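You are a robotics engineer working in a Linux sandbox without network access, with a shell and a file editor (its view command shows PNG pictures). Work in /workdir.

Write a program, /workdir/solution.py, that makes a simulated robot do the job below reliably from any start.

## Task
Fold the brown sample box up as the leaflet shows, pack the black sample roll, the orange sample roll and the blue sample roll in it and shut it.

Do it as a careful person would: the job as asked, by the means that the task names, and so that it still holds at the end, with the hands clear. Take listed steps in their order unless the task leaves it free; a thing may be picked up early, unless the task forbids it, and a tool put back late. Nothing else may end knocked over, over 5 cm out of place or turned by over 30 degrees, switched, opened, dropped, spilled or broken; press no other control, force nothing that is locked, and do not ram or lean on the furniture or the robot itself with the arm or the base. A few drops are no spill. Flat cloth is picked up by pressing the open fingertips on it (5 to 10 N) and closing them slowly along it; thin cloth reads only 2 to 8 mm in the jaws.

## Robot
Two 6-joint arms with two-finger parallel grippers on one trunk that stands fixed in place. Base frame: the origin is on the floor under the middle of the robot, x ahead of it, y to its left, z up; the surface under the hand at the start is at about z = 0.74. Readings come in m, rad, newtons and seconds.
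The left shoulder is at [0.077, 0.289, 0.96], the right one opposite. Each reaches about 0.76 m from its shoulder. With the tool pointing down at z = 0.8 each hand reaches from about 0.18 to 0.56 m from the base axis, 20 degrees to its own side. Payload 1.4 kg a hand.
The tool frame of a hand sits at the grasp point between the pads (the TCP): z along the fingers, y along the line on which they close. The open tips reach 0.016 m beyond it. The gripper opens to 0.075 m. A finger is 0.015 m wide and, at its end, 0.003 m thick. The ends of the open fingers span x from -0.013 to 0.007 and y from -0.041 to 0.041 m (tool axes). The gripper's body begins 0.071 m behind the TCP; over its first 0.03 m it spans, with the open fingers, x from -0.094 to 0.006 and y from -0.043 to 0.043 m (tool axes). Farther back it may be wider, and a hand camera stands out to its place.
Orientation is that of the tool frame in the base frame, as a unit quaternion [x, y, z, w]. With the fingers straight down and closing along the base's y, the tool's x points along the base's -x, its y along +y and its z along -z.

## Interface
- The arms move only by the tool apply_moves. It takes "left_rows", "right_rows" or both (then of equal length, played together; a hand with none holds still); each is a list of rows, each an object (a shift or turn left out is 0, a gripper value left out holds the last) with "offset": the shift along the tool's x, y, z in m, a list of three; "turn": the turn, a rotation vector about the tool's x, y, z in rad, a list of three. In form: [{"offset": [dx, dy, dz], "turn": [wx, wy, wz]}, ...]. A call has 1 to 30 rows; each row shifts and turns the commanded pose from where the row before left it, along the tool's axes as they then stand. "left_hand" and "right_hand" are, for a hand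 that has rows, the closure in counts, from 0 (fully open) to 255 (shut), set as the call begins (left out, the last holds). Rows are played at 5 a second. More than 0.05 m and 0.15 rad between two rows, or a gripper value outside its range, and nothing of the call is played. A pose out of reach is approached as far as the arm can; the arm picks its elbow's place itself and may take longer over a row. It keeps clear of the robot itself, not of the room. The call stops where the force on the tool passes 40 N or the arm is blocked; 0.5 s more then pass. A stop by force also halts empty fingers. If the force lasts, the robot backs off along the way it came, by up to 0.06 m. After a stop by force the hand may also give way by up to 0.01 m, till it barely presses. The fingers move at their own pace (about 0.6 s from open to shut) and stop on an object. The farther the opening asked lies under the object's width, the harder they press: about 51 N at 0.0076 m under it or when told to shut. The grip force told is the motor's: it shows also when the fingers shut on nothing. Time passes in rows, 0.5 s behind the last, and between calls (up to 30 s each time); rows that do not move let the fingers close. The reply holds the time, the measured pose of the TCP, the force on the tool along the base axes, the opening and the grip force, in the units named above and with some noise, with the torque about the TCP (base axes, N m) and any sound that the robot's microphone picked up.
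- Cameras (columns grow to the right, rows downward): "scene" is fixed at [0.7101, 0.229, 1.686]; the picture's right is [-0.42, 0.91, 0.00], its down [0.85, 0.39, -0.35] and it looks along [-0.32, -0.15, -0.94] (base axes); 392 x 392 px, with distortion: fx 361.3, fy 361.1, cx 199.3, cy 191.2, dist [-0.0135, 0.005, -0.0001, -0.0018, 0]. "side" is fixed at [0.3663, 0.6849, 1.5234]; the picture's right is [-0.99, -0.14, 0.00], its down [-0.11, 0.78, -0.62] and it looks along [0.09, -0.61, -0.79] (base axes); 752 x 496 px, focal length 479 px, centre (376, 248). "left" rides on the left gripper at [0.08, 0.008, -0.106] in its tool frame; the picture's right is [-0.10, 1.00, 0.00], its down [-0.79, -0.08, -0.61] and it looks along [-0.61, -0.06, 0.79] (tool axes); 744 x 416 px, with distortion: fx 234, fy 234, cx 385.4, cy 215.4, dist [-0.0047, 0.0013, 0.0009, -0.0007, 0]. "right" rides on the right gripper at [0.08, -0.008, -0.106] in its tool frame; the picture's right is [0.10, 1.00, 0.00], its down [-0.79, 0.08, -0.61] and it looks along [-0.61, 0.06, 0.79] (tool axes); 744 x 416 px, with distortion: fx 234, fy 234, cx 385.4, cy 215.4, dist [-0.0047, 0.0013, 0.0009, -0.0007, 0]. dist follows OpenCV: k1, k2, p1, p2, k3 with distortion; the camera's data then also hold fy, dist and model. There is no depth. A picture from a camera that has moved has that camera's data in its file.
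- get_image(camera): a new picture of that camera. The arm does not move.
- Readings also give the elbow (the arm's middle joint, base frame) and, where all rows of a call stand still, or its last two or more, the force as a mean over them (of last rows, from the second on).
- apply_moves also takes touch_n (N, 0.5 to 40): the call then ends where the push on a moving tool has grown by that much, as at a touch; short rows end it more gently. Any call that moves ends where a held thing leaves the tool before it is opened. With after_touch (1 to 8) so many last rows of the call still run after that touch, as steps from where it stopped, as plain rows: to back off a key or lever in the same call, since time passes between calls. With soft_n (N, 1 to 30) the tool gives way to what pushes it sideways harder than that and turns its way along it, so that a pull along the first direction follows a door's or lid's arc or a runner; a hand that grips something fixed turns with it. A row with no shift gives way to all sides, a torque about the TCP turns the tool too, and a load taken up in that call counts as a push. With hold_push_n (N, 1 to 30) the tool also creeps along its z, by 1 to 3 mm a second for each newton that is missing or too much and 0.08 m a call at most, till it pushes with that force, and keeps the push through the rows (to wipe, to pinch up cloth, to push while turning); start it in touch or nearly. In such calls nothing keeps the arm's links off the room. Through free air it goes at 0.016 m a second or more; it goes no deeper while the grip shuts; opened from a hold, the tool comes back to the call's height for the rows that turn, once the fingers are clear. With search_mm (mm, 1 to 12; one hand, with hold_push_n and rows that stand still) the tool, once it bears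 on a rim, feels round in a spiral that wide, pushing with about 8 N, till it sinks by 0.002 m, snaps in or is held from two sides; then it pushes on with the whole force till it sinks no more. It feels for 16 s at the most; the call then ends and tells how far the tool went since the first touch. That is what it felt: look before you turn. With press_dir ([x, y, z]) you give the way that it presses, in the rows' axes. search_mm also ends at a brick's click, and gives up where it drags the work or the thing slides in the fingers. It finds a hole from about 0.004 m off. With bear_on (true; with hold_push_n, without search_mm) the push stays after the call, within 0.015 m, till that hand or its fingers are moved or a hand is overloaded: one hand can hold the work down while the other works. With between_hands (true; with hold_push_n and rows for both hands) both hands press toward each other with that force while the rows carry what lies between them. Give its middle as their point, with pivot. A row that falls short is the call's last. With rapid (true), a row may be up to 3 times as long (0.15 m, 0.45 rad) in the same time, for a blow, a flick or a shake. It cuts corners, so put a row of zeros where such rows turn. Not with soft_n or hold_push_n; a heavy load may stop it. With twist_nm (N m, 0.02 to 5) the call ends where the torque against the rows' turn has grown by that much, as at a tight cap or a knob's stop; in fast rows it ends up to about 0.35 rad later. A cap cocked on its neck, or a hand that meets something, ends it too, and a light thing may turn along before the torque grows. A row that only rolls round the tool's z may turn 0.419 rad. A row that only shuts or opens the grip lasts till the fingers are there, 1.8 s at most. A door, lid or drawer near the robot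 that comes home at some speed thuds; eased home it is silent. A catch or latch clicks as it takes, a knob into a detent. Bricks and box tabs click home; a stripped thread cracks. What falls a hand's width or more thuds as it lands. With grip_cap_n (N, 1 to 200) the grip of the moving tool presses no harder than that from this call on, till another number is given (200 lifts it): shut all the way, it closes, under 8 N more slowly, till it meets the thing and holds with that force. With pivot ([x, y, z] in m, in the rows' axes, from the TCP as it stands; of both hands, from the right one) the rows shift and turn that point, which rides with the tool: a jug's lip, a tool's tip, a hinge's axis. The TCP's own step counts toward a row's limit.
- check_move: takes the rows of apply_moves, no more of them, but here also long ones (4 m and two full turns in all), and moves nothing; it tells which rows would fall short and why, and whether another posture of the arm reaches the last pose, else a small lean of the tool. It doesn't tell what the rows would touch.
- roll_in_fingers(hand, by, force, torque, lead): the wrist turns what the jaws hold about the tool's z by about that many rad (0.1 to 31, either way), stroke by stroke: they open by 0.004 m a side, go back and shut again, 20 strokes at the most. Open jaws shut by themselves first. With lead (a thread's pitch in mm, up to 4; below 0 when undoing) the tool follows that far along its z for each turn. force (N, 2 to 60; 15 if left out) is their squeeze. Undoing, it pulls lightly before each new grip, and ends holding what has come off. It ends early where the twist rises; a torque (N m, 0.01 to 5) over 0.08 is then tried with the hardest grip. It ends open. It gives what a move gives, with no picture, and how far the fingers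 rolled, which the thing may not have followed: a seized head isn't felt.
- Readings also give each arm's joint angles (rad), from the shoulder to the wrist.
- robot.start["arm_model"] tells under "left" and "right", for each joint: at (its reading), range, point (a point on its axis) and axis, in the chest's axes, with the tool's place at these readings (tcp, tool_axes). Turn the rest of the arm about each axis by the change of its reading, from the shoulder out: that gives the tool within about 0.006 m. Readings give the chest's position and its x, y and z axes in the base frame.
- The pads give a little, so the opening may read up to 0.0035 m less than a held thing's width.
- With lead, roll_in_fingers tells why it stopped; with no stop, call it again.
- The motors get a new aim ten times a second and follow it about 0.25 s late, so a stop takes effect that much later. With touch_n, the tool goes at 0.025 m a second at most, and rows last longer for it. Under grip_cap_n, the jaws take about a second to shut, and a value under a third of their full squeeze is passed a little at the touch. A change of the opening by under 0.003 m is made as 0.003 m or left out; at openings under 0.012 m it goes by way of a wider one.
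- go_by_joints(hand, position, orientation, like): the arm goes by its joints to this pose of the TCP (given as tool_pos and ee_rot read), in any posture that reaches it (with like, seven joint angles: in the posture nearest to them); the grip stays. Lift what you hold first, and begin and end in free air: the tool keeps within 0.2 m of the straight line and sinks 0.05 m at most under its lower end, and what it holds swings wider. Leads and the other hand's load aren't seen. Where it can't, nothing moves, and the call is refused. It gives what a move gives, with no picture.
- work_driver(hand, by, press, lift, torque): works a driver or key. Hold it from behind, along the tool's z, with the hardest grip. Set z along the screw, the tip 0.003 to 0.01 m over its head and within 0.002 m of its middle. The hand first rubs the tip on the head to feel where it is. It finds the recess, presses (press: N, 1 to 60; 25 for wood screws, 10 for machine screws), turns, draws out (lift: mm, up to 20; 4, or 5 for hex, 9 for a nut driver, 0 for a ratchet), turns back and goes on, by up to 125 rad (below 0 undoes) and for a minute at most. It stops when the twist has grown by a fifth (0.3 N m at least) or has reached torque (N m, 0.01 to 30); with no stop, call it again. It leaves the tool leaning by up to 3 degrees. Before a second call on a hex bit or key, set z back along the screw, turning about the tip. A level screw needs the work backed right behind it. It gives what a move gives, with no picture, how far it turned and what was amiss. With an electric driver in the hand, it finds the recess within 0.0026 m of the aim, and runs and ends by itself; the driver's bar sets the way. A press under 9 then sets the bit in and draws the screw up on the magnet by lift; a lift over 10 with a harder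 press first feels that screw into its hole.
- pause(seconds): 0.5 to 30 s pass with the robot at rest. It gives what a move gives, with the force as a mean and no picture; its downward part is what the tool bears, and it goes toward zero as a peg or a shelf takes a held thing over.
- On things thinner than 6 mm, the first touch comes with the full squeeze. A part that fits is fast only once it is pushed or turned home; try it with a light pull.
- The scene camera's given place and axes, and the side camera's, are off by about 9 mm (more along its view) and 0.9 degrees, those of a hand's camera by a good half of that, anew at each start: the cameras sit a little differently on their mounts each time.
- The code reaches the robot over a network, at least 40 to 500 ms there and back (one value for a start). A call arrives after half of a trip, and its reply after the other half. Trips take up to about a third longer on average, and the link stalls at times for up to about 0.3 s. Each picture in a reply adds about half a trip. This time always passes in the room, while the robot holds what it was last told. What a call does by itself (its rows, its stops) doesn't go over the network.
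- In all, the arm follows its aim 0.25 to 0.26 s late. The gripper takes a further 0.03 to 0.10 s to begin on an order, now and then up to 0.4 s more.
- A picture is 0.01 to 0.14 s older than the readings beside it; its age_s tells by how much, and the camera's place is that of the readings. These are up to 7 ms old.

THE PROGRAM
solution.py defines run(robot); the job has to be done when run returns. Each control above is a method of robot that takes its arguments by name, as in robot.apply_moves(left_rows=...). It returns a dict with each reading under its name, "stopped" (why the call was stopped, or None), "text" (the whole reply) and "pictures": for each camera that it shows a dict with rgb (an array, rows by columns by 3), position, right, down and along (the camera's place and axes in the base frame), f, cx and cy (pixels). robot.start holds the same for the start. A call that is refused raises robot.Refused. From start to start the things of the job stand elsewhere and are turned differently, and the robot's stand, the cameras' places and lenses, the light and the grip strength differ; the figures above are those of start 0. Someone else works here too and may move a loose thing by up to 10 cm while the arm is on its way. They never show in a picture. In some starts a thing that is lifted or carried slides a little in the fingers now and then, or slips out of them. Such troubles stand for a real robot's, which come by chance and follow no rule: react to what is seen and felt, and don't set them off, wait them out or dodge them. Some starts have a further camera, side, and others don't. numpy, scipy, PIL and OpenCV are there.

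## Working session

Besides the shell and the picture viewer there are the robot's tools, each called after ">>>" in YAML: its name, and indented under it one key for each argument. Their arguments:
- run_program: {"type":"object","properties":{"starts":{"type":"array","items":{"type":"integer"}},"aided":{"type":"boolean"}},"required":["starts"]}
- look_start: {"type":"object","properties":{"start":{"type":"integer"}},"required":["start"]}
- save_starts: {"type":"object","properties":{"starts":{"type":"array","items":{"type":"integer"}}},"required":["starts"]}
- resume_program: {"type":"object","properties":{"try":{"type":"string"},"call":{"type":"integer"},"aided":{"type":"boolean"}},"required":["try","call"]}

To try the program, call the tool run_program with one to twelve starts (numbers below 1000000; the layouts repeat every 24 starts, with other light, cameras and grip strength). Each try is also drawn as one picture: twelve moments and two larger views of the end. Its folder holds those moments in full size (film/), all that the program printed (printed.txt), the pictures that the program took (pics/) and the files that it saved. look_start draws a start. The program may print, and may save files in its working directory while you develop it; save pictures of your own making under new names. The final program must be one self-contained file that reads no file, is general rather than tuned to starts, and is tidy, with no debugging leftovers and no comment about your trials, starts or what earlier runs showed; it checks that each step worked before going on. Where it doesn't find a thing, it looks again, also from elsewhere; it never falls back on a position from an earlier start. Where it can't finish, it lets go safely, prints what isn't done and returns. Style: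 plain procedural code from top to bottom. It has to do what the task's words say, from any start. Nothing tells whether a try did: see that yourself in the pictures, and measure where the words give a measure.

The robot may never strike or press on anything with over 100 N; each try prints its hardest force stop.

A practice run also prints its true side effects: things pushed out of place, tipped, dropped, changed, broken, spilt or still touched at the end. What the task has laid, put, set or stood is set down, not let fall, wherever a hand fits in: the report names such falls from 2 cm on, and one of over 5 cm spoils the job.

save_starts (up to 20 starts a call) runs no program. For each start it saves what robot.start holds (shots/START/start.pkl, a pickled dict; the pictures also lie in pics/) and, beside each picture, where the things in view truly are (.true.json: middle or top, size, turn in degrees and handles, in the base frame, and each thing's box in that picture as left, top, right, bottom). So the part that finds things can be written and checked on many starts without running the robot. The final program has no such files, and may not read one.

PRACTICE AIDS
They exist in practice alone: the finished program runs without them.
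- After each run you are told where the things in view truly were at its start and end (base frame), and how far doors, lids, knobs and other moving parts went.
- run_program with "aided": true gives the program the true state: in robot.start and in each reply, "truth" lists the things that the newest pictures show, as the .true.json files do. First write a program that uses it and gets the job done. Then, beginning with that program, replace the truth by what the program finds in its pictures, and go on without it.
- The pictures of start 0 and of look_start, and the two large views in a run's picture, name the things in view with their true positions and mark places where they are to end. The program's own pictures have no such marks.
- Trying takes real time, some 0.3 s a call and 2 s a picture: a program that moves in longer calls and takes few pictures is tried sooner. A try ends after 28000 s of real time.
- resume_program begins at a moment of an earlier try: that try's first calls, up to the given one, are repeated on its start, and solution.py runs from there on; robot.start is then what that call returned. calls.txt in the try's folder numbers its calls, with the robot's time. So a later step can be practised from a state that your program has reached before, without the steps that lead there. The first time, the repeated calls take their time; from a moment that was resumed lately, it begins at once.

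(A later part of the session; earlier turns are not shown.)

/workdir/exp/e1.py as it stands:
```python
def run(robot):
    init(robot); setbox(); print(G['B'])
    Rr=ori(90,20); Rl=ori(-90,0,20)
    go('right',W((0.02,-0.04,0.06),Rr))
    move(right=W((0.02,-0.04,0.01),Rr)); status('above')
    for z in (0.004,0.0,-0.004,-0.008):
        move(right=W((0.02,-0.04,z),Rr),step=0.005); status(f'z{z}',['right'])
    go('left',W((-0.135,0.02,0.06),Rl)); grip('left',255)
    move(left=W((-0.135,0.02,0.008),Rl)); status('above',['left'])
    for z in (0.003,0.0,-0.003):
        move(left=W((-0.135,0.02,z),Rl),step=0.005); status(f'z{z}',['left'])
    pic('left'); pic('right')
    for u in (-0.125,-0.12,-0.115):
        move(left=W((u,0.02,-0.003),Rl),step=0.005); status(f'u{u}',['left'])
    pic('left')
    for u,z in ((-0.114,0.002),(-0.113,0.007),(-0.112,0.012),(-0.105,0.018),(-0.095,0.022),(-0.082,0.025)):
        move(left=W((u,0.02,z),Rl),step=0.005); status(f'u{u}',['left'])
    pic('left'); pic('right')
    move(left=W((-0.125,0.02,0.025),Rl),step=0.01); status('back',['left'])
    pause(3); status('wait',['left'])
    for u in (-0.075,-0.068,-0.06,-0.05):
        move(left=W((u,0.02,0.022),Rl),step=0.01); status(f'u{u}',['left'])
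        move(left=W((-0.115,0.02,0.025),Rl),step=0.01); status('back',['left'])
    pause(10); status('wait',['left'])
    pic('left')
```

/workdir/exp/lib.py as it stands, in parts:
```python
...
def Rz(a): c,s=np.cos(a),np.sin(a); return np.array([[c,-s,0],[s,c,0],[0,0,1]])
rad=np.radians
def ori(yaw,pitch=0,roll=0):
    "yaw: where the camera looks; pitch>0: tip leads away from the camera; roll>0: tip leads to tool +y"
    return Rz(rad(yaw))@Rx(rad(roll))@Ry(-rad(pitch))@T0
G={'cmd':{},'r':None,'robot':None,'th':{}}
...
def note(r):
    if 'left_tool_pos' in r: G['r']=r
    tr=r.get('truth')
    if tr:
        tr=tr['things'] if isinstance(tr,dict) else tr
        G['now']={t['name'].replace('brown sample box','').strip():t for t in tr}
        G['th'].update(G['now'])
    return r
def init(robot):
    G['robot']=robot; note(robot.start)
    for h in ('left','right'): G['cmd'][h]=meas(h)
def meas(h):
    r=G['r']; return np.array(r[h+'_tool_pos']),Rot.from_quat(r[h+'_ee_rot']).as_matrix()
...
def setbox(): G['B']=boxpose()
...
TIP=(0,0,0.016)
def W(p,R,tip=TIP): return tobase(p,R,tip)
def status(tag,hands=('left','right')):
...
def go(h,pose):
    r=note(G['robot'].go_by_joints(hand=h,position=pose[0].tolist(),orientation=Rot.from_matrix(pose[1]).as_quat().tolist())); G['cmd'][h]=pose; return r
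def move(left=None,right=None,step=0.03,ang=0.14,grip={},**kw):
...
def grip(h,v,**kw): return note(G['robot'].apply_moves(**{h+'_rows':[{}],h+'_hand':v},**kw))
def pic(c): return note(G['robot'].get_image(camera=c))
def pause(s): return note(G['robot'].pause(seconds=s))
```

>>> run_program:
  starts: [16]
  aided: true

```text
start 16: the program crashed; ended at 0 s after 1 calls; force stops 0; side effects: none; picture: runs/007_start16/film.png
truly, at the start (base frame, m): brown sample box middle [0.401, 0.112, 0.741], turned 2.0 degrees; black sample roll middle [0.259, -0.205, 0.752], turned -180.0 degrees; brown sample box inside top [0.401, 0.114, 0.743], turned 2.0 degrees; orange sample roll middle [0.545, -0.114, 0.752], turned 149.0 degrees; blue sample roll middle [0.496, -0.197, 0.752], turned -14.0 degrees; brown sample box left side middle [0.301, 0.109, 0.741], turned to 0.0 degrees (shut 90.0, open 0.0); brown sample box left front ear middle [0.305, 0.003, 0.741], turned to 0.0 degrees (shut 90.0, open 0.0); brown sample box left back ear middle [0.298, 0.214, 0.741], turned to 0.0 degrees (shut 90.0, open 0.0); brown sample box front wall middle [0.405, 0.007, 0.741], turned to -0.0 degrees (shut 90.0, open 0.0); brown sample box inner wall middle [0.406, -0.038, 0.741], turned to 0.0 degrees (shut 90.0, open 0.0); brown sample box wall top middle [0.406, -0.016, 0.741], turned to 0.0 degrees (shut 90.0, open 0.0); brown sample box back wall middle [0.398, 0.218, 0.741], turned to -0.0 degrees (shut 90.0, open 0.0); brown sample box right side middle [0.502, 0.116, 0.741], turned to 0.0 degrees (shut 90.0, open 0.0); brown sample box right front ear middle [0.505, 0.009, 0.741], turned to 0.0 degrees (shut 90.0, open 0.0); brown sample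 box left lid wing middle [0.303, 0.318, 0.741], turned to 0.0 degrees (shut 90.0, open 0.0); brown sample box right back ear middle [0.498, 0.221, 0.741], turned to 0.0 degrees (shut 90.0, open 0.0)
truly, at the end (base frame, m): brown sample box middle [0.401, 0.112, 0.741], turned 2.0 degrees; black sample roll middle [0.259, -0.205, 0.752], turned -180.0 degrees; brown sample box inside top [0.401, 0.114, 0.743], turned 2.0 degrees; orange sample roll middle [0.545, -0.114, 0.752], turned 149.0 degrees; blue sample roll middle [0.496, -0.197, 0.752], turned -14.0 degrees; brown sample box left side middle [0.301, 0.109, 0.741], turned to 0.0 degrees (shut 90.0, open 0.0); brown sample box left front ear middle [0.305, 0.003, 0.741], turned to 0.0 degrees (shut 90.0, open 0.0); brown sample box left back ear middle [0.298, 0.214, 0.741], turned to 0.0 degrees (shut 90.0, open 0.0); brown sample box front wall middle [0.405, 0.007, 0.741], turned to -0.0 degrees (shut 90.0, open 0.0); brown sample box inner wall middle [0.406, -0.038, 0.741], turned to 0.0 degrees (shut 90.0, open 0.0); brown sample box wall top middle [0.406, -0.016, 0.741], turned to 0.0 degrees (shut 90.0, open 0.0); brown sample box back wall middle [0.398, 0.218, 0.741], turned to -0.0 degrees (shut 90.0, open 0.0); brown sample box right side middle [0.502, 0.116, 0.741], turned to 0.0 degrees (shut 90.0, open 0.0); brown sample box right front ear middle [0.505, 0.009, 0.741], turned to 0.0 degrees (shut 90.0, open 0.0); brown sample box left lid wing middle [0.303, 0.318, 0.741], turned to 0.0 degrees (shut 90.0, open 0.0); brown sample box right back ear middle [0.498, 0.221, 0.741], turned to 0.0 degrees (shut 90.0, open 0.0)
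truly, parts that move: brown sample box left side turns from 90 (shut) to 0 (open) degrees: 0 at the start, 0 to 0 on the way, 0 at the end; brown sample box left front ear turns from 90 (shut) to 0 (open) degrees: 0 at the start, 0 to 0 on the way, 0 at the end; brown sample box left back ear turns from 90 (shut) to 0 (open) degrees: 0 at the start, 0 to 0 on the way, 0 at the end; brown sample box front wall turns from 90 (shut) to 0 (open) degrees: -0 at the start, -0 to -0 on the way, -0 at the end; brown sample box inner wall turns from 90 (shut) to 0 (open) degrees: 0 at the start, 0 to 0 on the way, 0 at the end; brown sample box wall top turns from 90 (shut) to 0 (open) degrees: 0 at the start, 0 to 0 on the way, 0 at the end; brown sample box back wall turns from 90 (shut) to 0 (open) degrees: -0 at the start, -0 to -0 on the way, -0 at the end; brown sample box right side turns from 90 (shut) to 0 (open) degrees: 0 at the start, 0 to 0 on the way, 0 at the end
(array([0.401, 0.112, 0.74 ]), array([[ 0.9994, -0.0349,  0.    ],
       [ 0.0349,  0.9994,  0.    ],
       [ 0.    ,  0.    ,  1.    ]]))
Traceback (most recent call last):
  File "solution.py", line 75, in run
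    go('right',W((0.02,-0.04,0.06),Rr))
    ~~^^^^^^^^^^^^^^^^^^^^^^^^^^^^^^^^^
  File "solution.py", line 48, in go
    r=note(G['robot'].go_by_joints(hand=h,position=pose[0].tolist(),orientation=Rot.from_matrix(pose[1]).as_quat().tolist())); G['cmd'][h]=pose; return r
           ~~~~~~~~~~~~~~~~~~~~~~~^^^^^^^^^^^^^^^^^^^^^^^^^^^^^^^^^^^^^^^^^^^^^^^^^^^^^^^^^^^^^^^^^^^^^^^^^^^^^^^^^^^^^^^^^^
Refused: it found no way there; nothing moved
```

```bash
cd /workdir; python3 - <<'E'
import sys; sys.path[:0]=['tools','exp']
from lib import *; from kin import ik
G['B']=(np.array([.401,.112,.74]),Rz(rad(2)))
print(ik('right',*W((0.02,-0.04,0.06),ori(90,20))),ik('right',*W((0.02,-0.04,0.0),ori(90,20))))
print(ik('left',*W((-0.135,0.02,0.06),ori(-90,0,20))),ik('left',*W((-0.135,0.02,0.0),ori(-90,0,20))))
print(ik('left',*W((-0.135,0.04,0.06),ori(-90,20,20))))
E
python3 - <<'E'
s=open('/workdir/exp/e1.py').read()
s=s.replace("    go('right',W((0.02,-0.04,0.06),Rr))","    go('left',W((-0.135,0.15,0.12),ori(-60,20,0)))\n    go('right',W((0.02,-0.04,0.06),Rr))").replace("Rl=ori(-90,0,20)","Rl=ori(-90,20,20)").replace(",0.02,",",0.05,")
open('/workdir/exp/e1.py','w').write(s)
E
cat exp/lib.py exp/e1.py > solution.py
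```

```text
(array([ 0.7695,  0.9867,  0.    ,  1.013 ,  0.9026,  1.3142, -0.8052]), np.float64(0.6333918708621635), np.float64(0.03803910662446014)) (array([ 0.7695,  1.071 ,  0.    ,  1.0975,  0.7338,  1.3142, -0.8052]), np.float64(0.8021756454511874), np.float64(0.04668007998852686))
(array([ 0.9869,  0.181 ,  0.    ,  2.4005,  0.3725,  1.8669, -0.577 ]), np.float64(0.6535402145337401), np.float64(0.27276611771964476)) (array([ 0.9869,  0.402 ,  0.    ,  2.4602,  0.0917,  1.8669, -0.577 ]), np.float64(0.593769041829888), np.float64(0.28646021102997))
(array([ 0.7625, -0.1385,  0.    ,  2.7498,  0.0418,  1.5618, -0.8333]), np.float64(0.3041939818343171), np.float64(0.3554309979707808))
```

>>> run_program:
  starts: [16]
  aided: true

```text
start 16: the program ran to its end; ended at 57 s after 39 calls; force stops 3, the hardest at 60 N; side effects: none; picture: runs/008_start16/film.png
truly, at the start (base frame, m): brown sample box middle [0.401, 0.112, 0.741], turned 2.0 degrees; black sample roll middle [0.259, -0.205, 0.752], turned -180.0 degrees; brown sample box inside top [0.401, 0.114, 0.743], turned 2.0 degrees; orange sample roll middle [0.545, -0.114, 0.752], turned 149.0 degrees; blue sample roll middle [0.496, -0.197, 0.752], turned -14.0 degrees; brown sample box left side middle [0.301, 0.109, 0.741], turned to 0.0 degrees (shut 90.0, open 0.0); brown sample box left front ear middle [0.305, 0.003, 0.741], turned to 0.0 degrees (shut 90.0, open 0.0); brown sample box left back ear middle [0.298, 0.214, 0.741], turned to 0.0 degrees (shut 90.0, open 0.0); brown sample box front wall middle [0.405, 0.007, 0.741], turned to -0.0 degrees (shut 90.0, open 0.0); brown sample box inner wall middle [0.406, -0.038, 0.741], turned to 0.0 degrees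 (shut 90.0, open 0.0); brown sample box wall top middle [0.406, -0.016, 0.741], turned to 0.0 degrees (shut 90.0, open 0.0); brown sample box back wall middle [0.398, 0.218, 0.741], turned to -0.0 degrees (shut 90.0, open 0.0); brown sample box right side middle [0.502, 0.116, 0.741], turned to 0.0 degrees (shut 90.0, open 0.0); brown sample box right front ear middle [0.505, 0.009, 0.741], turned to 0.0 degrees (shut 90.0, open 0.0); brown sample box left lid wing middle [0.303, 0.318, 0.741], turned to 0.0 degrees (shut 90.0, open 0.0); brown sample box right back ear middle [0.498, 0.221, 0.741], turned to 0.0 degrees (shut 90.0, open 0.0)
truly, at the end (base frame, m): brown sample box middle [0.405, 0.113, 0.742], turned 1.0 degrees; black sample roll middle [0.259, -0.205, 0.752], turned -180.0 degrees; brown sample box inside top [0.405, 0.115, 0.743], turned 1.0 degrees; orange sample roll middle [0.545, -0.114, 0.752], turned 149.0 degrees; blue sample roll middle [0.496, -0.197, 0.752], turned -14.0 degrees; brown sample box front wall middle [0.407, 0.008, 0.742], turned to 0.0 degrees (shut 90.0, open 0.0); brown sample box left back ear middle [0.303, 0.216, 0.742], turned to 0.0 degrees (shut 90.0, open 0.0); brown sample box left side middle [0.304, 0.111, 0.742], turned to -0.0 degrees (shut 90.0, open 0.0); brown sample box wall top middle [0.408, -0.015, 0.742], turned to 0.0 degrees (shut 90.0, open 0.0); brown sample box inner wall middle [0.408, -0.037, 0.742], turned to -0.0 degrees (shut 90.0, open 0.0); brown sample box right front ear middle [0.508, 0.009, 0.742], turned to 0.0 degrees (shut 90.0, open 0.0); brown sample box right side middle [0.506, 0.115, 0.742], turned to 0.0 degrees (shut 90.0, open 0.0); brown sample box left front ear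 middle [0.307, 0.005, 0.742], turned to 0.0 degrees (shut 90.0, open 0.0); brown sample box back wall middle [0.403, 0.219, 0.742], turned to -0.0 degrees (shut 90.0, open 0.0); brown sample box left lid wing middle [0.309, 0.32, 0.742], turned to 0.0 degrees (shut 90.0, open 0.0); brown sample box right back ear middle [0.503, 0.22, 0.742], turned to 0.0 degrees (shut 90.0, open 0.0)
truly, parts that move: brown sample box left side turns from 90 (shut) to 0 (open) degrees: 0 at the start, 0 to 0 on the way, -0 at the end; brown sample box left front ear turns from 90 (shut) to 0 (open) degrees: 0 at the start, 0 to 0 on the way, 0 at the end; brown sample box left back ear turns from 90 (shut) to 0 (open) degrees: 0 at the start, 0 to 0 on the way, 0 at the end; brown sample box front wall turns from 90 (shut) to 0 (open) degrees: -0 at the start, -0 to -0 on the way, 0 at the end; brown sample box inner wall turns from 90 (shut) to 0 (open) degrees: 0 at the start, 0 to 0 on the way, -0 at the end; brown sample box wall top turns from 90 (shut) to 0 (open) degrees: 0 at the start, 0 to 0 on the way, 0 at the end; brown sample box back wall turns from 90 (shut) to 0 (open) degrees: -0 at the start, -0 to -0 on the way, -0 at the end; brown sample box right side turns from 90 (shut) to 0 (open) degrees: 0 at the start, 0 to 0 on the way, 0 at the end
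12] F[2,1,6]  box[0,0,1],2,0
z-0.004    t7 R[21,-38,12] e[1,2,16] F[-1,0,7]  box[0,0,1],2,0
z-0.008    t8 R[21,-38,12] e[1,2,20] F[0,1,8]  box[0,0,1],2,0
above      t11 L[-132,49,9] e[3,-1,1] F[1,2,3]  box[1,1,1],2,0
z0.003     t12 L[-132,49,7] e[3,-1,4] F[-4,2,13]  box[1,1,1],2,0
z0.0       t13 L[-132,50,7] e[3,0,7] F[-6,5,15]  box[1,1,1],2,0
z-0.003    t14 L[-133,50,5] e[2,0,8] F[-11,4,33]  box[1,1,1],2,0
STOPPED stopped in row 3 (left hand): the force on the tool passed its limit at 50 N (the readings are from after the stop); the commanded pose is now the measured one
u-0.125    t15 L[-130,50,8] e[0,0,0] F[1,0,3]  box[1,1,2],2,0 STOP stopped in row 3 (left hand): the force on the tool passed its limit at 50 N (the readings
STOPPED stopped in row 3 (left hand): the force on the tool passed its limit at 60 N (the readings are from after the stop); the commanded pose is now the measured one
u-0.12     t17 L[-129,52,6] e[0,0,0] F[-3,2,9]  box[1,1,1],2,0 STOP stopped in row 3 (left hand): the force on the tool passed its limit at 60 N (the readings
STOPPED stopped in row 4 (left hand): the force on the tool passed its limit at 45 N (the readings are from after the stop); the commanded pose is now the measured one
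u-0.115    t18 L[-129,51,8] e[0,0,0] F[-3,-1,6]  box[1,1,2],2,0 STOP stopped in row 4 (left hand): the force on the tool passed its limit at 45 N (the readings
u-0.114    t20 L[-127,52,6] e[-12,2,5] F[-16,3,33]  box[1,1,2],2,0
u-0.113    t21 L[-127,52,7] e[-13,2,0] F[-9,0,16]  box[1,1,2],2,0
u-0.112    t22 L[-127,53,8] e[-14,2,-4] F[-5,-1,4]  box[1,1,2],2,0
u-0.105    t23 L[-109,49,15] e[-4,-1,-3] F[-1,-1,-4]  box[4,1,2],1,0
u-0.095    t24 L[-98,49,21] e[-3,-1,-1] F[0,0,0]  box[4,1,2],1,0
u-0.082    t26 L[-84,51,26] e[-2,1,1] F[-2,1,0]  box[4,1,2],1,0
back       t28 L[-126,50,25] e[-1,0,0] F[1,0,0]  box[4,1,2],1,0
wait       t31 L[-126,51,25] e[-1,0,0] F[1,-1,0]  box[4,1,2],1,0
u-0.075    t33 L[-77,51,24] e[-2,1,2] F[-1,1,1]  box[4,1,2],1,0
back       t35 L[-117,52,24] e[-1,2,-1] F[2,0,-1]  box[4,1,2],1,0
u-0.068    t37 L[-67,50,21] e[1,0,-1] F[-2,0,0]  box[4,1,2],1,0
back       t38 L[-116,52,24] e[-1,2,-1] F[1,-1,-1]  box[4,1,2],1,0
u-0.06     t40 L[-60,51,23] e[0,1,1] F[-3,0,2]  box[4,1,2],1,0
back       t42 L[-115,52,24] e[0,2,-1] F[1,0,0]  box[4,1,2],1,0
u-0.05     t44 L[-50,51,23] e[0,1,1] F[-2,1,0]  box[4,1,2],1,0
back       t46 L[-116,53,25] e[-1,3,0] F[3,-2,-2]  box[4,1,2],1,0
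wait       t57 L[-116,52,24] e[-1,2,0] F[2,0,0]  box[4,1,2],1,0
```

```bash
cd /workdir; head -8 runs/008_start16/printed.txt; cat > tools/mont.py <<'E'
import cv2,glob,numpy as np,sys
# mont.py run [idx...] : montage of the program's pictures
d=sorted(glob.glob(f'/workdir/runs/{int(sys.argv[1]):03d}_*'))[0]
f=[x for x in sorted(glob.glob(d+'/pics/*.png')) if '/000_' not in x]
sc=1.0;cols=2;idx=[]
for a in sys.argv[2:]:
    if a.startswith('s'): sc=float(a[1:])
    elif a.startswith('c'): cols=int(a[1:])
    elif ':' in a: idx+=list(range(len(f)))[slice(*[int(t) if t else None for t in a.split(':')])]
    else: idx.append(int(a))
if idx: f=[f[i] for i in idx]
I=[]
for x in f:
    im=cv2.imread(x)
    if 'left' in x[-9:] or 'right' in x[-10:]: im=im[::-1,::-1]
    o=np.zeros((416,744,3),np.uint8); h,w=min(416,im.shape[0]),min(744,im.shape[1]); o[:h,:w]=im[-h:,:w]
    o=cv2.resize(o,None,fx=sc,fy=sc,interpolation=cv2.INTER_AREA if sc<1 else cv2.INTER_CUBIC)
    cv2.putText(o,x.split('/')[-1][:-4],(3,14),0,0.5,(0,0,255),2); I.append(o)
while len(I)%cols: I.append(0*I[0])
cv2.imwrite('/workdir/v/a.png',np.vstack([np.hstack(I[i:i+cols]) for i in range(0,len(I),cols)]))
print(len(f))
E
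python3 tools/mont.py 8 0 1 2 4
```

```text
(array([0.401, 0.112, 0.74 ]), array([[ 0.9994, -0.0349,  0.    ],
       [ 0.0349,  0.9994,  0.    ],
       [ 0.    ,  0.    ,  1.    ]]))
above      t4 L[-136,151,120] e[-1,1,0] F[1,-1,1] R[21,-38,15] e[1,2,5] F[-2,0,1]  box[0,0,1],2,0
z0.004     t5 R[21,-38,13] e[1,2,9] F[-1,0,2]  box[0,0,1],2,0
z0.0       t6 R[20,-38,12] e[0,2,12] F[2,1,6]  box[0,0,1],2,0
z-0.004    t7 R[21,-38,12] e[1,2,16] F[-1,0,7]  box[0,0,1],2,0
z-0.008    t8 R[21,-38,12] e[1,2,20] F[0,1,8]  box[0,0,1],2,0
4
```

View /workdir/v/a.png

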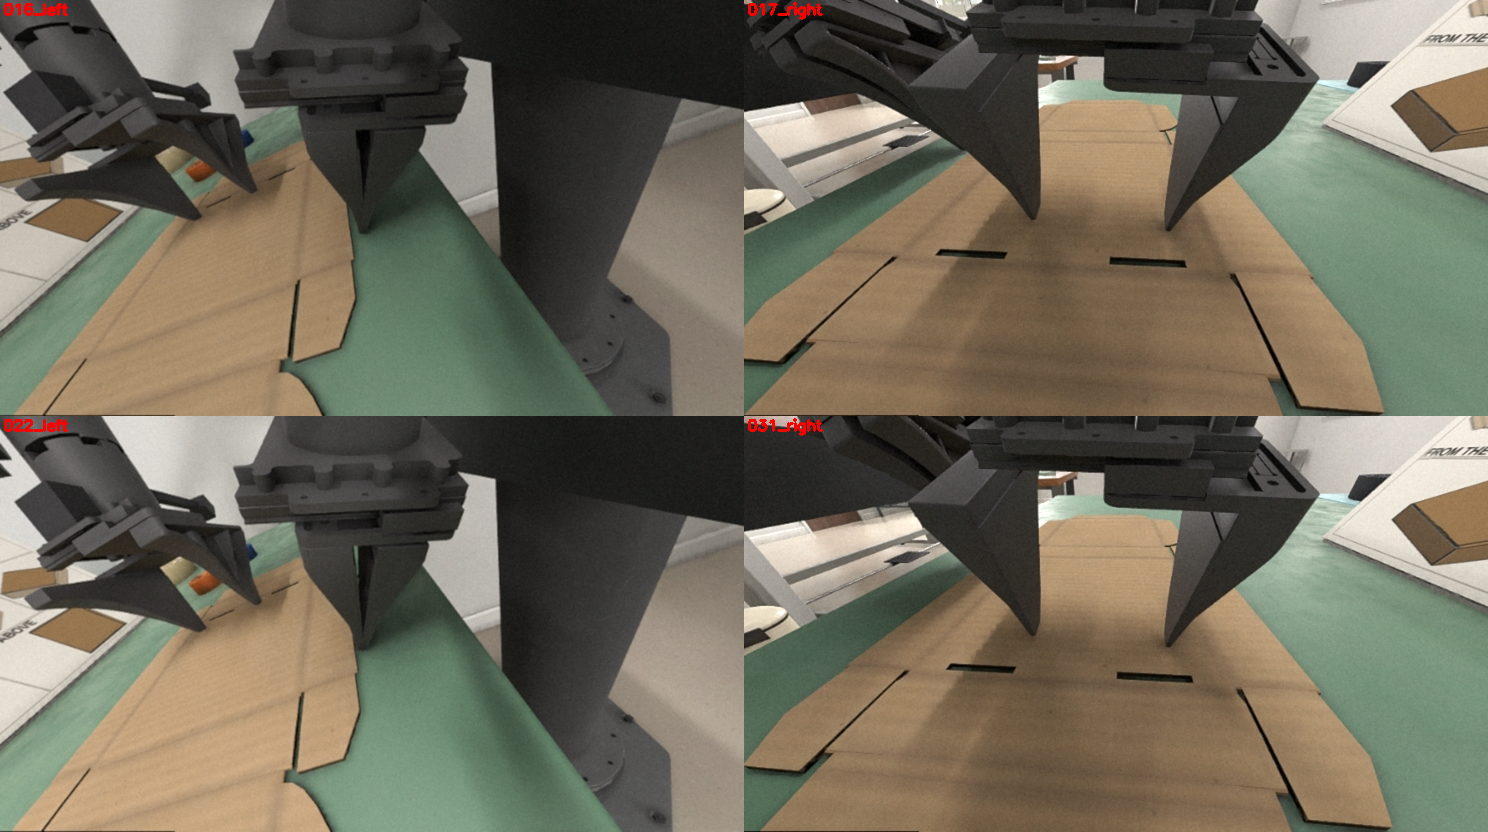

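```bash
cd /workdir
cat >> exp/lib.py <<'E'
def extra(r): 
    print('   |',' / '.join(l for l in r['text'].split('\n') if not l.startswith(('left_','right_','chest','t:')))[:400])
def tipnow(h,tip=TIP):
    c,B=G['B']; p,R=meas(h); return B.T@(p+R@np.array(tip)-c)
def touch(h,d=(0,0,-0.03),n=3):
    p,R=G['cmd'][h]; return move(**{h:(p+G['B'][1]@np.array(d),R)},step=0.002,touch_n=n)
E
cat > exp/e1.py <<'E'
def run(robot):
    init(robot); setbox()
    Rr=ori(90,20); Rl=ori(-90,10,10)
    go('left',W((-0.135,0.15,0.12),ori(-60,20,0)))
    go('right',W((0.02,-0.05,0.06),Rr))
    move(right=W((0.02,-0.05,-0.008),Rr)); status('hold',['right'])
    grip('left',255)
    v=0.03
    move(left=[W((-0.13,v,0.06),Rl),W((-0.13,v,0.022),Rl)]); status('above',['left'])
    r=touch('left'); status('touch',['left']); z0=tipnow('left')[2]
    for u in (-0.125,-0.12,-0.116,-0.112):
        move(left=W((u,v,z0),Rl),step=0.005); status(f'u{u}',['left'])
    pic('left')
    for u,z in ((-0.111,0.004),(-0.110,0.008),(-0.108,0.012),(-0.102,0.018),(-0.095,0.022),(-0.082,0.022)):
        move(left=W((u,v,z0+z),Rl),step=0.005); status(f'u{u}',['left'])
    pic('left'); pic('right')
    move(left=W((-0.125,v,z0+0.022),Rl),step=0.01); status('back',['left'])
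    pause(3); status('wait',['left'])
    for u in (-0.075,-0.068,-0.06,-0.05):
        move(left=W((u,v,z0+0.018),Rl),step=0.01); status(f'u{u}',['left'])
        move(left=W((-0.115,v,z0+0.018),Rl),step=0.01); status('back',['left'])
    pause(10); status('wait',['left'])
    pic('left')
E
cat exp/lib.py exp/e1.py > solution.py
```

```text
(no output)
```

>>> run_program:
  starts: [16]
  aided: true

```text
start 16: the program ran to its end; ended at 50 s after 31 calls; force stops 0; side effects: sample box is still touched; picture: runs/009_start16/film.png
truly, at the start (base frame, m): brown sample box middle [0.401, 0.112, 0.741], turned 2.0 degrees; black sample roll middle [0.259, -0.205, 0.752], turned -180.0 degrees; brown sample box inside top [0.401, 0.114, 0.743], turned 2.0 degrees; orange sample roll middle [0.545, -0.114, 0.752], turned 149.0 degrees; blue sample roll middle [0.496, -0.197, 0.752], turned -14.0 degrees; brown sample box left side middle [0.301, 0.109, 0.741], turned to 0.0 degrees (shut 90.0, open 0.0); brown sample box left front ear middle [0.305, 0.003, 0.741], turned to 0.0 degrees (shut 90.0, open 0.0); brown sample box left back ear middle [0.298, 0.214, 0.741], turned to 0.0 degrees (shut 90.0, open 0.0); brown sample box front wall middle [0.405, 0.007, 0.741], turned to -0.0 degrees (shut 90.0, open 0.0); brown sample box inner wall middle [0.406, -0.038, 0.741], turned to 0.0 degrees (shut 90.0, open 0.0); brown sample box wall top middle [0.406, -0.016, 0.741], turned to 0.0 degrees (shut 90.0, open 0.0); brown sample box back wall middle [0.398, 0.218, 0.741], turned to -0.0 degrees (shut 90.0, open 0.0); brown sample box right side middle [0.502, 0.116, 0.741], turned to 0.0 degrees (shut 90.0, open 0.0); brown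 sample box right front ear middle [0.505, 0.009, 0.741], turned to 0.0 degrees (shut 90.0, open 0.0); brown sample box left lid wing middle [0.303, 0.318, 0.741], turned to 0.0 degrees (shut 90.0, open 0.0); brown sample box right back ear middle [0.498, 0.221, 0.741], turned to 0.0 degrees (shut 90.0, open 0.0)
truly, at the end (base frame, m): brown sample box middle [0.403, 0.114, 0.742], turned 2.0 degrees; black sample roll middle [0.259, -0.205, 0.752], turned -180.0 degrees; brown sample box inside top [0.403, 0.115, 0.743], turned 2.0 degrees; orange sample roll middle [0.545, -0.114, 0.752], turned 149.0 degrees; blue sample roll middle [0.496, -0.197, 0.752], turned -14.0 degrees; brown sample box front wall middle [0.407, 0.008, 0.742], turned to 0.0 degrees (shut 90.0, open 0.0); brown sample box left side middle [0.302, 0.11, 0.742], turned to 0.0 degrees (shut 90.0, open 0.0); brown sample box wall top middle [0.408, -0.014, 0.742], turned to -0.0 degrees (shut 90.0, open 0.0); brown sample box left back ear middle [0.299, 0.215, 0.742], turned to 0.0 degrees (shut 90.0, open 0.0); brown sample box inner wall middle [0.409, -0.036, 0.742], turned to -0.0 degrees (shut 90.0, open 0.0); brown sample box right front ear middle [0.507, 0.011, 0.742], turned to 0.0 degrees (shut 90.0, open 0.0); brown sample box right side middle [0.503, 0.118, 0.742], turned to 0.0 degrees (shut 90.0, open 0.0); brown sample box left front ear middle [0.307, 0.003, 0.742], turned to 0.0 degrees (shut 90.0, open 0.0); brown sample box back wall middle [0.399, 0.219, 0.741], turned to -0.0 degrees (shut 90.0, open 0.0); brown sample box left lid wing middle [0.304, 0.319, 0.741], turned to 0.0 degrees (shut 90.0, open 0.0); brown sample box right back ear middle [0.499, 0.222,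 0.742], turned to 0.0 degrees (shut 90.0, open 0.0)
truly, parts that move: brown sample box left side turns from 90 (shut) to 0 (open) degrees: 0 at the start, 0 to 0 on the way, 0 at the end; brown sample box left front ear turns from 90 (shut) to 0 (open) degrees: 0 at the start, 0 to 0 on the way, 0 at the end; brown sample box left back ear turns from 90 (shut) to 0 (open) degrees: 0 at the start, 0 to 0 on the way, 0 at the end; brown sample box front wall turns from 90 (shut) to 0 (open) degrees: -0 at the start, -0 to -0 on the way, 0 at the end; brown sample box inner wall turns from 90 (shut) to 0 (open) degrees: 0 at the start, 0 to 0 on the way, -0 at the end; brown sample box wall top turns from 90 (shut) to 0 (open) degrees: 0 at the start, 0 to 0 on the way, -0 at the end; brown sample box back wall turns from 90 (shut) to 0 (open) degrees: -0 at the start, -0 to -0 on the way, -0 at the end; brown sample box right side turns from 90 (shut) to 0 (open) degrees: 0 at the start, 0 to 0 on the way, 0 at the end
hold       t4 R[24,-46,11] e[4,4,19] F[0,1,6]  box[2,2,2],2,0
above      t7 L[-129,27,24] e[1,-3,2] F[0,1,1]  box[2,2,1],2,0
STOPPED stopped in row 6 (left hand): the force on the tool changed by as much as was asked; the commanded pose now lies on the row's line, as far along as the tool got
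touch      t9 L[-131,29,16] e[0,0,0] F[-1,2,0]  box[2,2,2],2,0 STOP stopped in row 6 (left hand): the force on the tool changed by as much as was asked; the c
u-0.125    t10 L[-125,31,16] e[0,1,0] F[-1,1,-1]  box[2,2,2],2,0
u-0.12     t11 L[-119,30,17] e[1,0,1] F[-1,-1,1]  box[2,2,2],2,0
u-0.116    t12 L[-115,32,17] e[1,2,1] F[-1,0,0]  box[2,2,2],2,0
u-0.112    t13 L[-112,31,16] e[0,1,0] F[-1,1,1]  box[2,2,2],2,0
u-0.111    t14 L[-112,31,18] e[-1,1,-1] F[0,0,-3]  box[2,2,2],2,0
u-0.11     t15 L[-112,32,21] e[-2,2,-3] F[0,-1,-1]  box[2,2,2],2,0
u-0.108    t16 L[-109,32,25] e[-1,2,-3] F[-1,0,-1]  box[2,2,2],2,0
u-0.102    t17 L[-102,31,32] e[0,1,-2] F[1,-3,-2]  box[2,2,2],2,0
u-0.095    t18 L[-94,31,36] e[1,0,-2] F[-4,1,0]  box[2,2,2],2,0
u-0.082    t19 L[-80,30,38] e[2,0,0] F[-1,0,0]  box[2,2,2],2,0
back       t21 L[-124,29,37] e[1,-1,-1] F[1,-2,1]  box[2,2,2],2,0
wait       t25 L[-125,29,37] e[0,-1,-1] F[1,-1,0]  box[2,2,2],2,0
u-0.075    t27 L[-74,30,35] e[1,0,1] F[-2,1,1]  box[2,2,2],2,0
back       t28 L[-114,31,32] e[1,1,-2] F[2,-2,-2]  box[2,2,2],2,0
u-0.068    t30 L[-66,30,33] e[2,0,0] F[-2,2,1]  box[2,2,2],2,0
back       t31 L[-116,31,34] e[0,1,1] F[3,-4,-2]  box[2,2,2],2,0
u-0.06     t33 L[-59,31,35] e[1,1,1] F[-1,1,1]  box[2,2,2],2,0
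back       t35 L[-116,32,33] e[-1,2,-1] F[1,-1,0]  box[2,2,2],2,0
u-0.05     t37 L[-58,31,34] e[-8,1,1] F[-1,1,0]  box[2,2,2],2,0
back       t39 L[-122,32,32] e[-7,2,-2] F[3,-2,-2]  box[2,2,2],2,0
wait       t50 L[-122,32,31] e[-7,2,-2] F[0,0,-1]  box[2,2,2],2,0
```

```bash
cd /workdir; cat > exp/e1.py <<'E'
def run(robot):
    init(robot); setbox()
    Rr=ori(90,25); Rl=ori(-90,10,10)
    go('left',W((-0.135,0.15,0.12),ori(-60,20,0)))
    go('right',W((0.04,-0.07,0.06),Rr))
    move(right=W((0.04,-0.07,-0.008),Rr)); status('hold',['right'])
    grip('left',255)
    v=0.03
    move(left=[W((-0.13,v,0.06),Rl),W((-0.13,v,0.018),Rl)]); status('above',['left'])
    r=note(robot.apply_moves(left_rows=[{}]*10,hold_push_n=2)); status('push',['left']); extra(r)
    G['cmd']['left']=meas('left'); z0=tipnow('left')[2]
    for u in (-0.125,-0.12,-0.116,-0.112):
        move(left=W((u,v,z0),Rl),step=0.005); status(f'u{u}',['left'])
    pic('left')
    for u,z in ((-0.111,0.004),(-0.110,0.008),(-0.108,0.012),(-0.102,0.018),(-0.095,0.022),(-0.082,0.022)):
        move(left=W((u,v,z0+z),Rl),step=0.005); status(f'u{u}',['left'])
    pic('left'); pic('right')
    move(left=W((-0.125,v,z0+0.022),Rl),step=0.01); status('back',['left'])
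    pause(3); status('wait',['left'])
    for u in (-0.075,-0.068,-0.06,-0.05):
        r=move(left=W((u,v,z0+0.018),Rl),step=0.01); status(f'u{u}',['left']); extra(r)
        move(left=W((-0.115,v,z0+0.018),Rl),step=0.01); status('back',['left'])
    pause(10); status('wait',['left'])
    go('left',W((-0.135,0.15,0.12),ori(-60,20,0))); go('right',W((0.0,-0.35,0.25),ori(0,60))); pic('right')
E
cat exp/lib.py exp/e1.py > solution.py
```

```text
(no output)
```

>>> run_program:
  starts: [16]
  aided: true

```text
start 16: the program ran to its end; ended at 54 s after 33 calls; force stops 0; side effects: none; picture: runs/010_start16/film.png
truly, at the start (base frame, m): brown sample box middle [0.401, 0.112, 0.741], turned 2.0 degrees; black sample roll middle [0.259, -0.205, 0.752], turned -180.0 degrees; brown sample box inside top [0.401, 0.114, 0.743], turned 2.0 degrees; orange sample roll middle [0.545, -0.114, 0.752], turned 149.0 degrees; blue sample roll middle [0.496, -0.197, 0.752], turned -14.0 degrees; brown sample box left side middle [0.301, 0.109, 0.741], turned to 0.0 degrees (shut 90.0, open 0.0); brown sample box left front ear middle [0.305, 0.003, 0.741], turned to 0.0 degrees (shut 90.0, open 0.0); brown sample box left back ear middle [0.298, 0.214, 0.741], turned to 0.0 degrees (shut 90.0, open 0.0); brown sample box front wall middle [0.405, 0.007, 0.741], turned to -0.0 degrees (shut 90.0, open 0.0); brown sample box inner wall middle [0.406, -0.038, 0.741], turned to 0.0 degrees (shut 90.0, open 0.0); brown sample box wall top middle [0.406, -0.016, 0.741], turned to 0.0 degrees (shut 90.0, open 0.0); brown sample box back wall middle [0.398, 0.218, 0.741], turned to -0.0 degrees (shut 90.0, open 0.0); brown sample box right side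 middle [0.502, 0.116, 0.741], turned to 0.0 degrees (shut 90.0, open 0.0); brown sample box right front ear middle [0.505, 0.009, 0.741], turned to 0.0 degrees (shut 90.0, open 0.0); brown sample box left lid wing middle [0.303, 0.318, 0.741], turned to 0.0 degrees (shut 90.0, open 0.0); brown sample box right back ear middle [0.498, 0.221, 0.741], turned to 0.0 degrees (shut 90.0, open 0.0)
truly, at the end (base frame, m): brown sample box middle [0.405, 0.113, 0.742], turned 3.0 degrees; black sample roll middle [0.259, -0.205, 0.752], turned -180.0 degrees; brown sample box inside top [0.405, 0.115, 0.743], turned 3.0 degrees; orange sample roll middle [0.545, -0.114, 0.752], turned 149.0 degrees; blue sample roll middle [0.496, -0.197, 0.752], turned -14.0 degrees; brown sample box left back ear middle [0.299, 0.213, 0.742], turned to -0.0 degrees (shut 90.0, open 0.0); brown sample box left lid wing middle [0.303, 0.318, 0.741], turned to -0.0 degrees (shut 90.0, open 0.0); brown sample box lid middle [0.395, 0.319, 0.741], turned to 0.0 degrees (shut 90.0, open 0.0); brown sample box back wall middle [0.4, 0.219, 0.742], turned to -0.0 degrees (shut 90.0, open 0.0); brown sample box left side middle [0.304, 0.109, 0.742], turned to -0.0 degrees (shut 90.0, open 0.0); brown sample box lid flap middle [0.39, 0.415, 0.741], turned to -0.0 degrees (shut 90.0, open 0.0); brown sample box right lid wing middle [0.486, 0.326, 0.742], turned to 0.0 degrees (shut 90.0, open 0.0); brown sample box right back ear middle [0.5, 0.223, 0.742], turned to -0.0 degrees (shut 90.0, open 0.0); brown sample box left front ear middle [0.31, 0.002, 0.742], turned to 0.0 degrees (shut 90.0, open 0.0); brown sample box right side middle [0.505, 0.118, 0.742], turned to 0.0 degrees (shut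 90.0, open 0.0); brown sample box inner wall middle [0.412, -0.037, 0.742], turned to -0.0 degrees (shut 90.0, open 0.0)
truly, parts that move: brown sample box left side turns from 90 (shut) to 0 (open) degrees: 0 at the start, 0 to 0 on the way, -0 at the end; brown sample box left front ear turns from 90 (shut) to 0 (open) degrees: 0 at the start, 0 to 0 on the way, 0 at the end; brown sample box left back ear turns from 90 (shut) to 0 (open) degrees: 0 at the start, 0 to 0 on the way, -0 at the end; brown sample box front wall turns from 90 (shut) to 0 (open) degrees: -0 at the start, -0 to -0 on the way, 0 at the end; brown sample box inner wall turns from 90 (shut) to 0 (open) degrees: 0 at the start, 0 to 0 on the way, -0 at the end; brown sample box wall top turns from 90 (shut) to 0 (open) degrees: 0 at the start, 0 to 0 on the way, -0 at the end; brown sample box back wall turns from 90 (shut) to 0 (open) degrees: -0 at the start, -0 to -0 on the way, -0 at the end; brown sample box right side turns from 90 (shut) to 0 (open) degrees: 0 at the start, 0 to 0 on the way, 0 at the end
hold       t4 R[47,-64,12] e[7,6,20] F[-5,-3,4]  box[3,2,2],3,0
above      t8 L[-130,27,19] e[0,-3,1] F[-1,3,0]  box[3,2,2],3,0
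push       t10 L[-129,27,11] e[1,-3,-7] F[0,1,1]  box[3,2,2],3,0
   | left joints allow a turn about the tool's z of: [0.698, -0.873]
u-0.125    t11 L[-126,30,10] e[-1,0,-1] F[-2,1,0]  box[3,2,2],3,0
u-0.12     t12 L[-120,29,11] e[0,-1,0] F[-1,1,0]  box[3,2,2],3,0
u-0.116    t13 L[-115,30,10] e[1,0,-1] F[-1,0,0]  box[3,2,2],3,0
u-0.112    t14 L[-111,30,11] e[1,0,-1] F[-1,0,0]  box[3,2,2],3,0
u-0.111    t15 L[-112,32,11] e[-1,2,-4] F[-1,-1,-2]  box[3,2,2],3,0
u-0.11     t16 L[-110,31,16] e[0,1,-3] F[-1,-1,0]  box[3,2,2],3,0
u-0.108    t16 L[-109,31,19] e[-1,1,-4] F[-1,0,-1]  box[3,2,2],3,0
u-0.102    t18 L[-102,31,25] e[0,1,-4] F[0,0,-1]  box[3,2,2],3,0
u-0.095    t19 L[-95,31,30] e[0,1,-3] F[0,1,0]  box[3,2,2],3,0
u-0.082    t20 L[-80,29,32] e[2,-1,-1] F[-2,1,0]  box[3,2,2],3,0
back       t22 L[-124,30,30] e[1,0,-3] F[1,-1,-1]  box[3,2,2],3,0
wait       t26 L[-124,30,30] e[1,0,-3] F[1,-1,0]  box[3,2,2],3,0
u-0.075    t28 L[-73,29,29] e[2,-2,0] F[-2,1,1]  box[3,2,2],3,0
   | left joints allow a turn about the tool's z of: [1.047, -3.142]
back       t29 L[-114,30,26] e[1,0,-3] F[0,0,2]  box[3,2,2],3,0
u-0.068    t31 L[-66,30,29] e[2,0,0] F[-1,1,0]  box[3,2,2],3,0
   | left joints allow a turn about the tool's z of: [1.047, -3.142]
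back       t32 L[-114,30,25] e[1,0,-4] F[0,-1,-1]  box[3,2,2],3,0
u-0.06     t34 L[-60,30,30] e[0,0,0] F[-3,1,0]  box[3,2,2],3,0
   | left joints allow a turn about the tool's z of: [1.047, -3.142]
back       t36 L[-114,31,27] e[1,1,-2] F[2,-1,-1]  box[3,2,2],3,0
u-0.05     t38 L[-49,31,28] e[0,1,-1] F[-3,2,1]  box[3,2,2],3,0
   | left joints allow a turn about the tool's z of: [1.047, -3.142]
back       t40 L[-115,30,26] e[0,0,-3] F[2,-1,-1]  box[3,2,2],3,0
wait       t51 L[-115,30,26] e[0,0,-3] F[0,0,-1]  box[3,2,2],3,0
```

```bash
cd /workdir; python3 - <<'E'
s=open('/workdir/exp/e1.py').read()
a=s.index("    r=note(robot.apply_moves(left_rows=[{}]*10"); b=s.index("    for u in (-0.125")
s=s[:a]+"    z0=0.005; move(left=W((-0.13,v,z0),Rl),step=0.004); status('down',['left'])\n"+s[b:]
s=s.replace("; extra(r)","").replace("(-0.125,-0.12,-0.116,-0.112)","(-0.12,-0.115,-0.111)").replace("((-0.111,0.004),(-0.110,0.008),(-0.108,0.012),","((-0.110,0.004),(-0.108,0.008),(-0.106,0.012),")
s=s.replace("go('left',W((-0.135,0.15,0.12),ori(-60,20,0))); go('right',W((0.0,-0.35,0.25),ori(0,60))); pic('right')","go('right',W((0.3,-0.45,0.25),ori(-30,80))); pic('right')")
open('/workdir/exp/e1.py','w').write(s)
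E
cat exp/lib.py exp/e1.py > solution.py
```

```text
(no output)
```

>>> run_program:
  starts: [16]
  aided: true

```text
start 16: the program ran to its end; ended at 50 s after 31 calls; force stops 0; side effects: none; picture: runs/011_start16/film.png
truly, at the start (base frame, m): brown sample box middle [0.401, 0.112, 0.741], turned 2.0 degrees; black sample roll middle [0.259, -0.205, 0.752], turned -180.0 degrees; brown sample box inside top [0.401, 0.114, 0.743], turned 2.0 degrees; orange sample roll middle [0.545, -0.114, 0.752], turned 149.0 degrees; blue sample roll middle [0.496, -0.197, 0.752], turned -14.0 degrees; brown sample box left side middle [0.301, 0.109, 0.741], turned to 0.0 degrees (shut 90.0, open 0.0); brown sample box left front ear middle [0.305, 0.003, 0.741], turned to 0.0 degrees (shut 90.0, open 0.0); brown sample box left back ear middle [0.298, 0.214, 0.741], turned to 0.0 degrees (shut 90.0, open 0.0); brown sample box front wall middle [0.405, 0.007, 0.741], turned to -0.0 degrees (shut 90.0, open 0.0); brown sample box inner wall middle [0.406, -0.038, 0.741], turned to 0.0 degrees (shut 90.0, open 0.0); brown sample box wall top middle [0.406, -0.016, 0.741], turned to 0.0 degrees (shut 90.0, open 0.0); brown sample box back wall middle [0.398, 0.218, 0.741], turned to -0.0 degrees (shut 90.0, open 0.0); brown sample box right side middle [0.502, 0.116, 0.741], turned to 0.0 degrees (shut 90.0, open 0.0); brown sample box right front ear middle [0.505, 0.009, 0.741], turned to 0.0 degrees (shut 90.0, open 0.0); brown sample box left lid wing middle [0.303, 0.318, 0.741], turned to 0.0 degrees (shut 90.0, open 0.0); brown sample box right back ear middle [0.498, 0.221, 0.741], turned to 0.0 degrees (shut 90.0, open 0.0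)
truly, at the end (base frame, m): brown sample box middle [0.416, 0.117, 0.742], turned 0.0 degrees; black sample roll middle [0.259, -0.205, 0.752], turned -180.0 degrees; brown sample box inside top [0.416, 0.119, 0.743], turned 0.0 degrees; orange sample roll middle [0.545, -0.114, 0.752], turned 149.0 degrees; blue sample roll middle [0.496, -0.197, 0.752], turned -14.0 degrees; brown sample box left side middle [0.315, 0.118, 0.742], turned to 0.0 degrees (shut 90.0, open 0.0); brown sample box left back ear middle [0.316, 0.223, 0.742], turned to 0.0 degrees (shut 90.0, open 0.0); brown sample box left front ear middle [0.315, 0.011, 0.742], turned to 0.1 degrees (shut 90.0, open 0.0); brown sample box back wall middle [0.416, 0.223, 0.742], turned to -0.0 degrees (shut 90.0, open 0.0); brown sample box left lid wing middle [0.325, 0.327, 0.741], turned to -0.0 degrees (shut 90.0, open 0.0); brown sample box front wall middle [0.415, 0.012, 0.742], turned to 0.0 degrees (shut 90.0, open 0.0); brown sample box wall top middle [0.415, -0.011, 0.742], turned to 0.0 degrees (shut 90.0, open 0.0); brown sample box lid middle [0.417, 0.324, 0.741], turned to 0.0 degrees (shut 90.0, open 0.0); brown sample box inner wall middle [0.415, -0.033, 0.742], turned to 0.0 degrees (shut 90.0, open 0.0); brown sample box right side middle [0.516, 0.117, 0.742], turned to 0.0 degrees (shut 90.0, open 0.0); brown sample box right back ear middle [0.516, 0.222, 0.742], turned to -0.0 degrees (shut 90.0, open 0.0)
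truly, parts that move: brown sample box left side turns from 90 (shut) to 0 (open) degrees: 0 at the start, 0 to 0 on the way, 0 at the end; brown sample box left front ear turns from 90 (shut) to 0 (open) degrees: 0 at the start, 0 to 0.1 on the way, 0.1 at the end; brown sample box left back ear turns from 90 (shut) to 0 (open) degrees: 0 at the start, 0 to 0 on the way, 0 at the end; brown sample box front wall turns from 90 (shut) to 0 (open) degrees: -0 at the start, -0 to -0 on the way, 0 at the end; brown sample box inner wall turns from 90 (shut) to 0 (open) degrees: 0 at the start, 0 to 0 on the way, 0 at the end; brown sample box wall top turns from 90 (shut) to 0 (open) degrees: 0 at the start, 0 to 0 on the way, 0 at the end; brown sample box back wall turns from 90 (shut) to 0 (open) degrees: -0 at the start, -0 to -0 on the way, -0 at the end; brown sample box right side turns from 90 (shut) to 0 (open) degrees: 0 at the start, 0 to 0 on the way, 0 at the end
hold       t4 R[47,-64,12] e[6,6,19] F[-6,-3,6]  box[3,2,2],3,0
above      t7 L[-129,27,20] e[1,-3,1] F[0,1,0]  box[3,2,2],3,0
down       t9 L[-129,28,6] e[1,-1,1] F[0,0,1]  box[3,2,2],3,0
u-0.12     t10 L[-123,31,4] e[-3,1,-1] F[-2,3,1]  box[3,2,2],2,0
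u-0.115    t11 L[-120,33,4] e[-4,3,-1] F[-2,1,0]  box[5,4,2],1,0
u-0.111    t12 L[-116,33,4] e[-4,3,-1] F[-2,0,0]  box[8,7,2],-1,0
u-0.11     t13 L[-114,33,6] e[-4,3,-3] F[-1,-1,0]  box[9,7,2],-1,0
u-0.108    t14 L[-111,31,11] e[-3,1,-2] F[0,0,-1]  box[9,7,2],-1,0
u-0.106    t15 L[-109,31,14] e[-3,1,-3] F[0,0,-2]  box[9,7,2],-1,0
u-0.102    t16 L[-103,32,20] e[-1,2,-3] F[0,-1,-2]  box[9,7,2],-1,0
u-0.095    t17 L[-95,31,25] e[0,0,-2] F[0,0,0]  box[9,7,2],-1,0
u-0.082    t18 L[-81,29,27] e[1,-1,0] F[-2,1,0]  box[9,7,2],-1,0
back       t20 L[-124,31,25] e[1,1,-2] F[2,-2,-2]  box[9,7,2],-1,0
wait       t24 L[-125,30,25] e[0,0,-2] F[1,-1,0]  box[9,7,2],-1,0
u-0.075    t26 L[-73,28,24] e[1,-2,1] F[-2,2,0]  box[9,7,2],-1,0
back       t27 L[-115,30,21] e[0,0,-2] F[1,-1,0]  box[9,7,2],-1,0
u-0.068    t29 L[-67,30,24] e[1,0,0] F[-2,2,1]  box[9,7,2],-1,0
back       t30 L[-115,31,20] e[0,1,-3] F[2,0,-1]  box[9,7,2],-1,0
u-0.06     t32 L[-61,31,24] e[-1,1,1] F[0,0,2]  box[9,7,2],-1,0
back       t34 L[-115,32,22] e[0,1,-1] F[1,0,-1]  box[9,7,2],-1,0
u-0.05     t36 L[-50,32,23] e[0,1,0] F[-2,1,0]  box[9,7,2],-1,0
back       t38 L[-116,30,22] e[0,0,-1] F[2,-1,0]  box[9,7,2],-1,0
wait       t49 L[-116,30,21] e[-1,0,-2] F[0,0,0]  box[9,7,2],-1,0
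```

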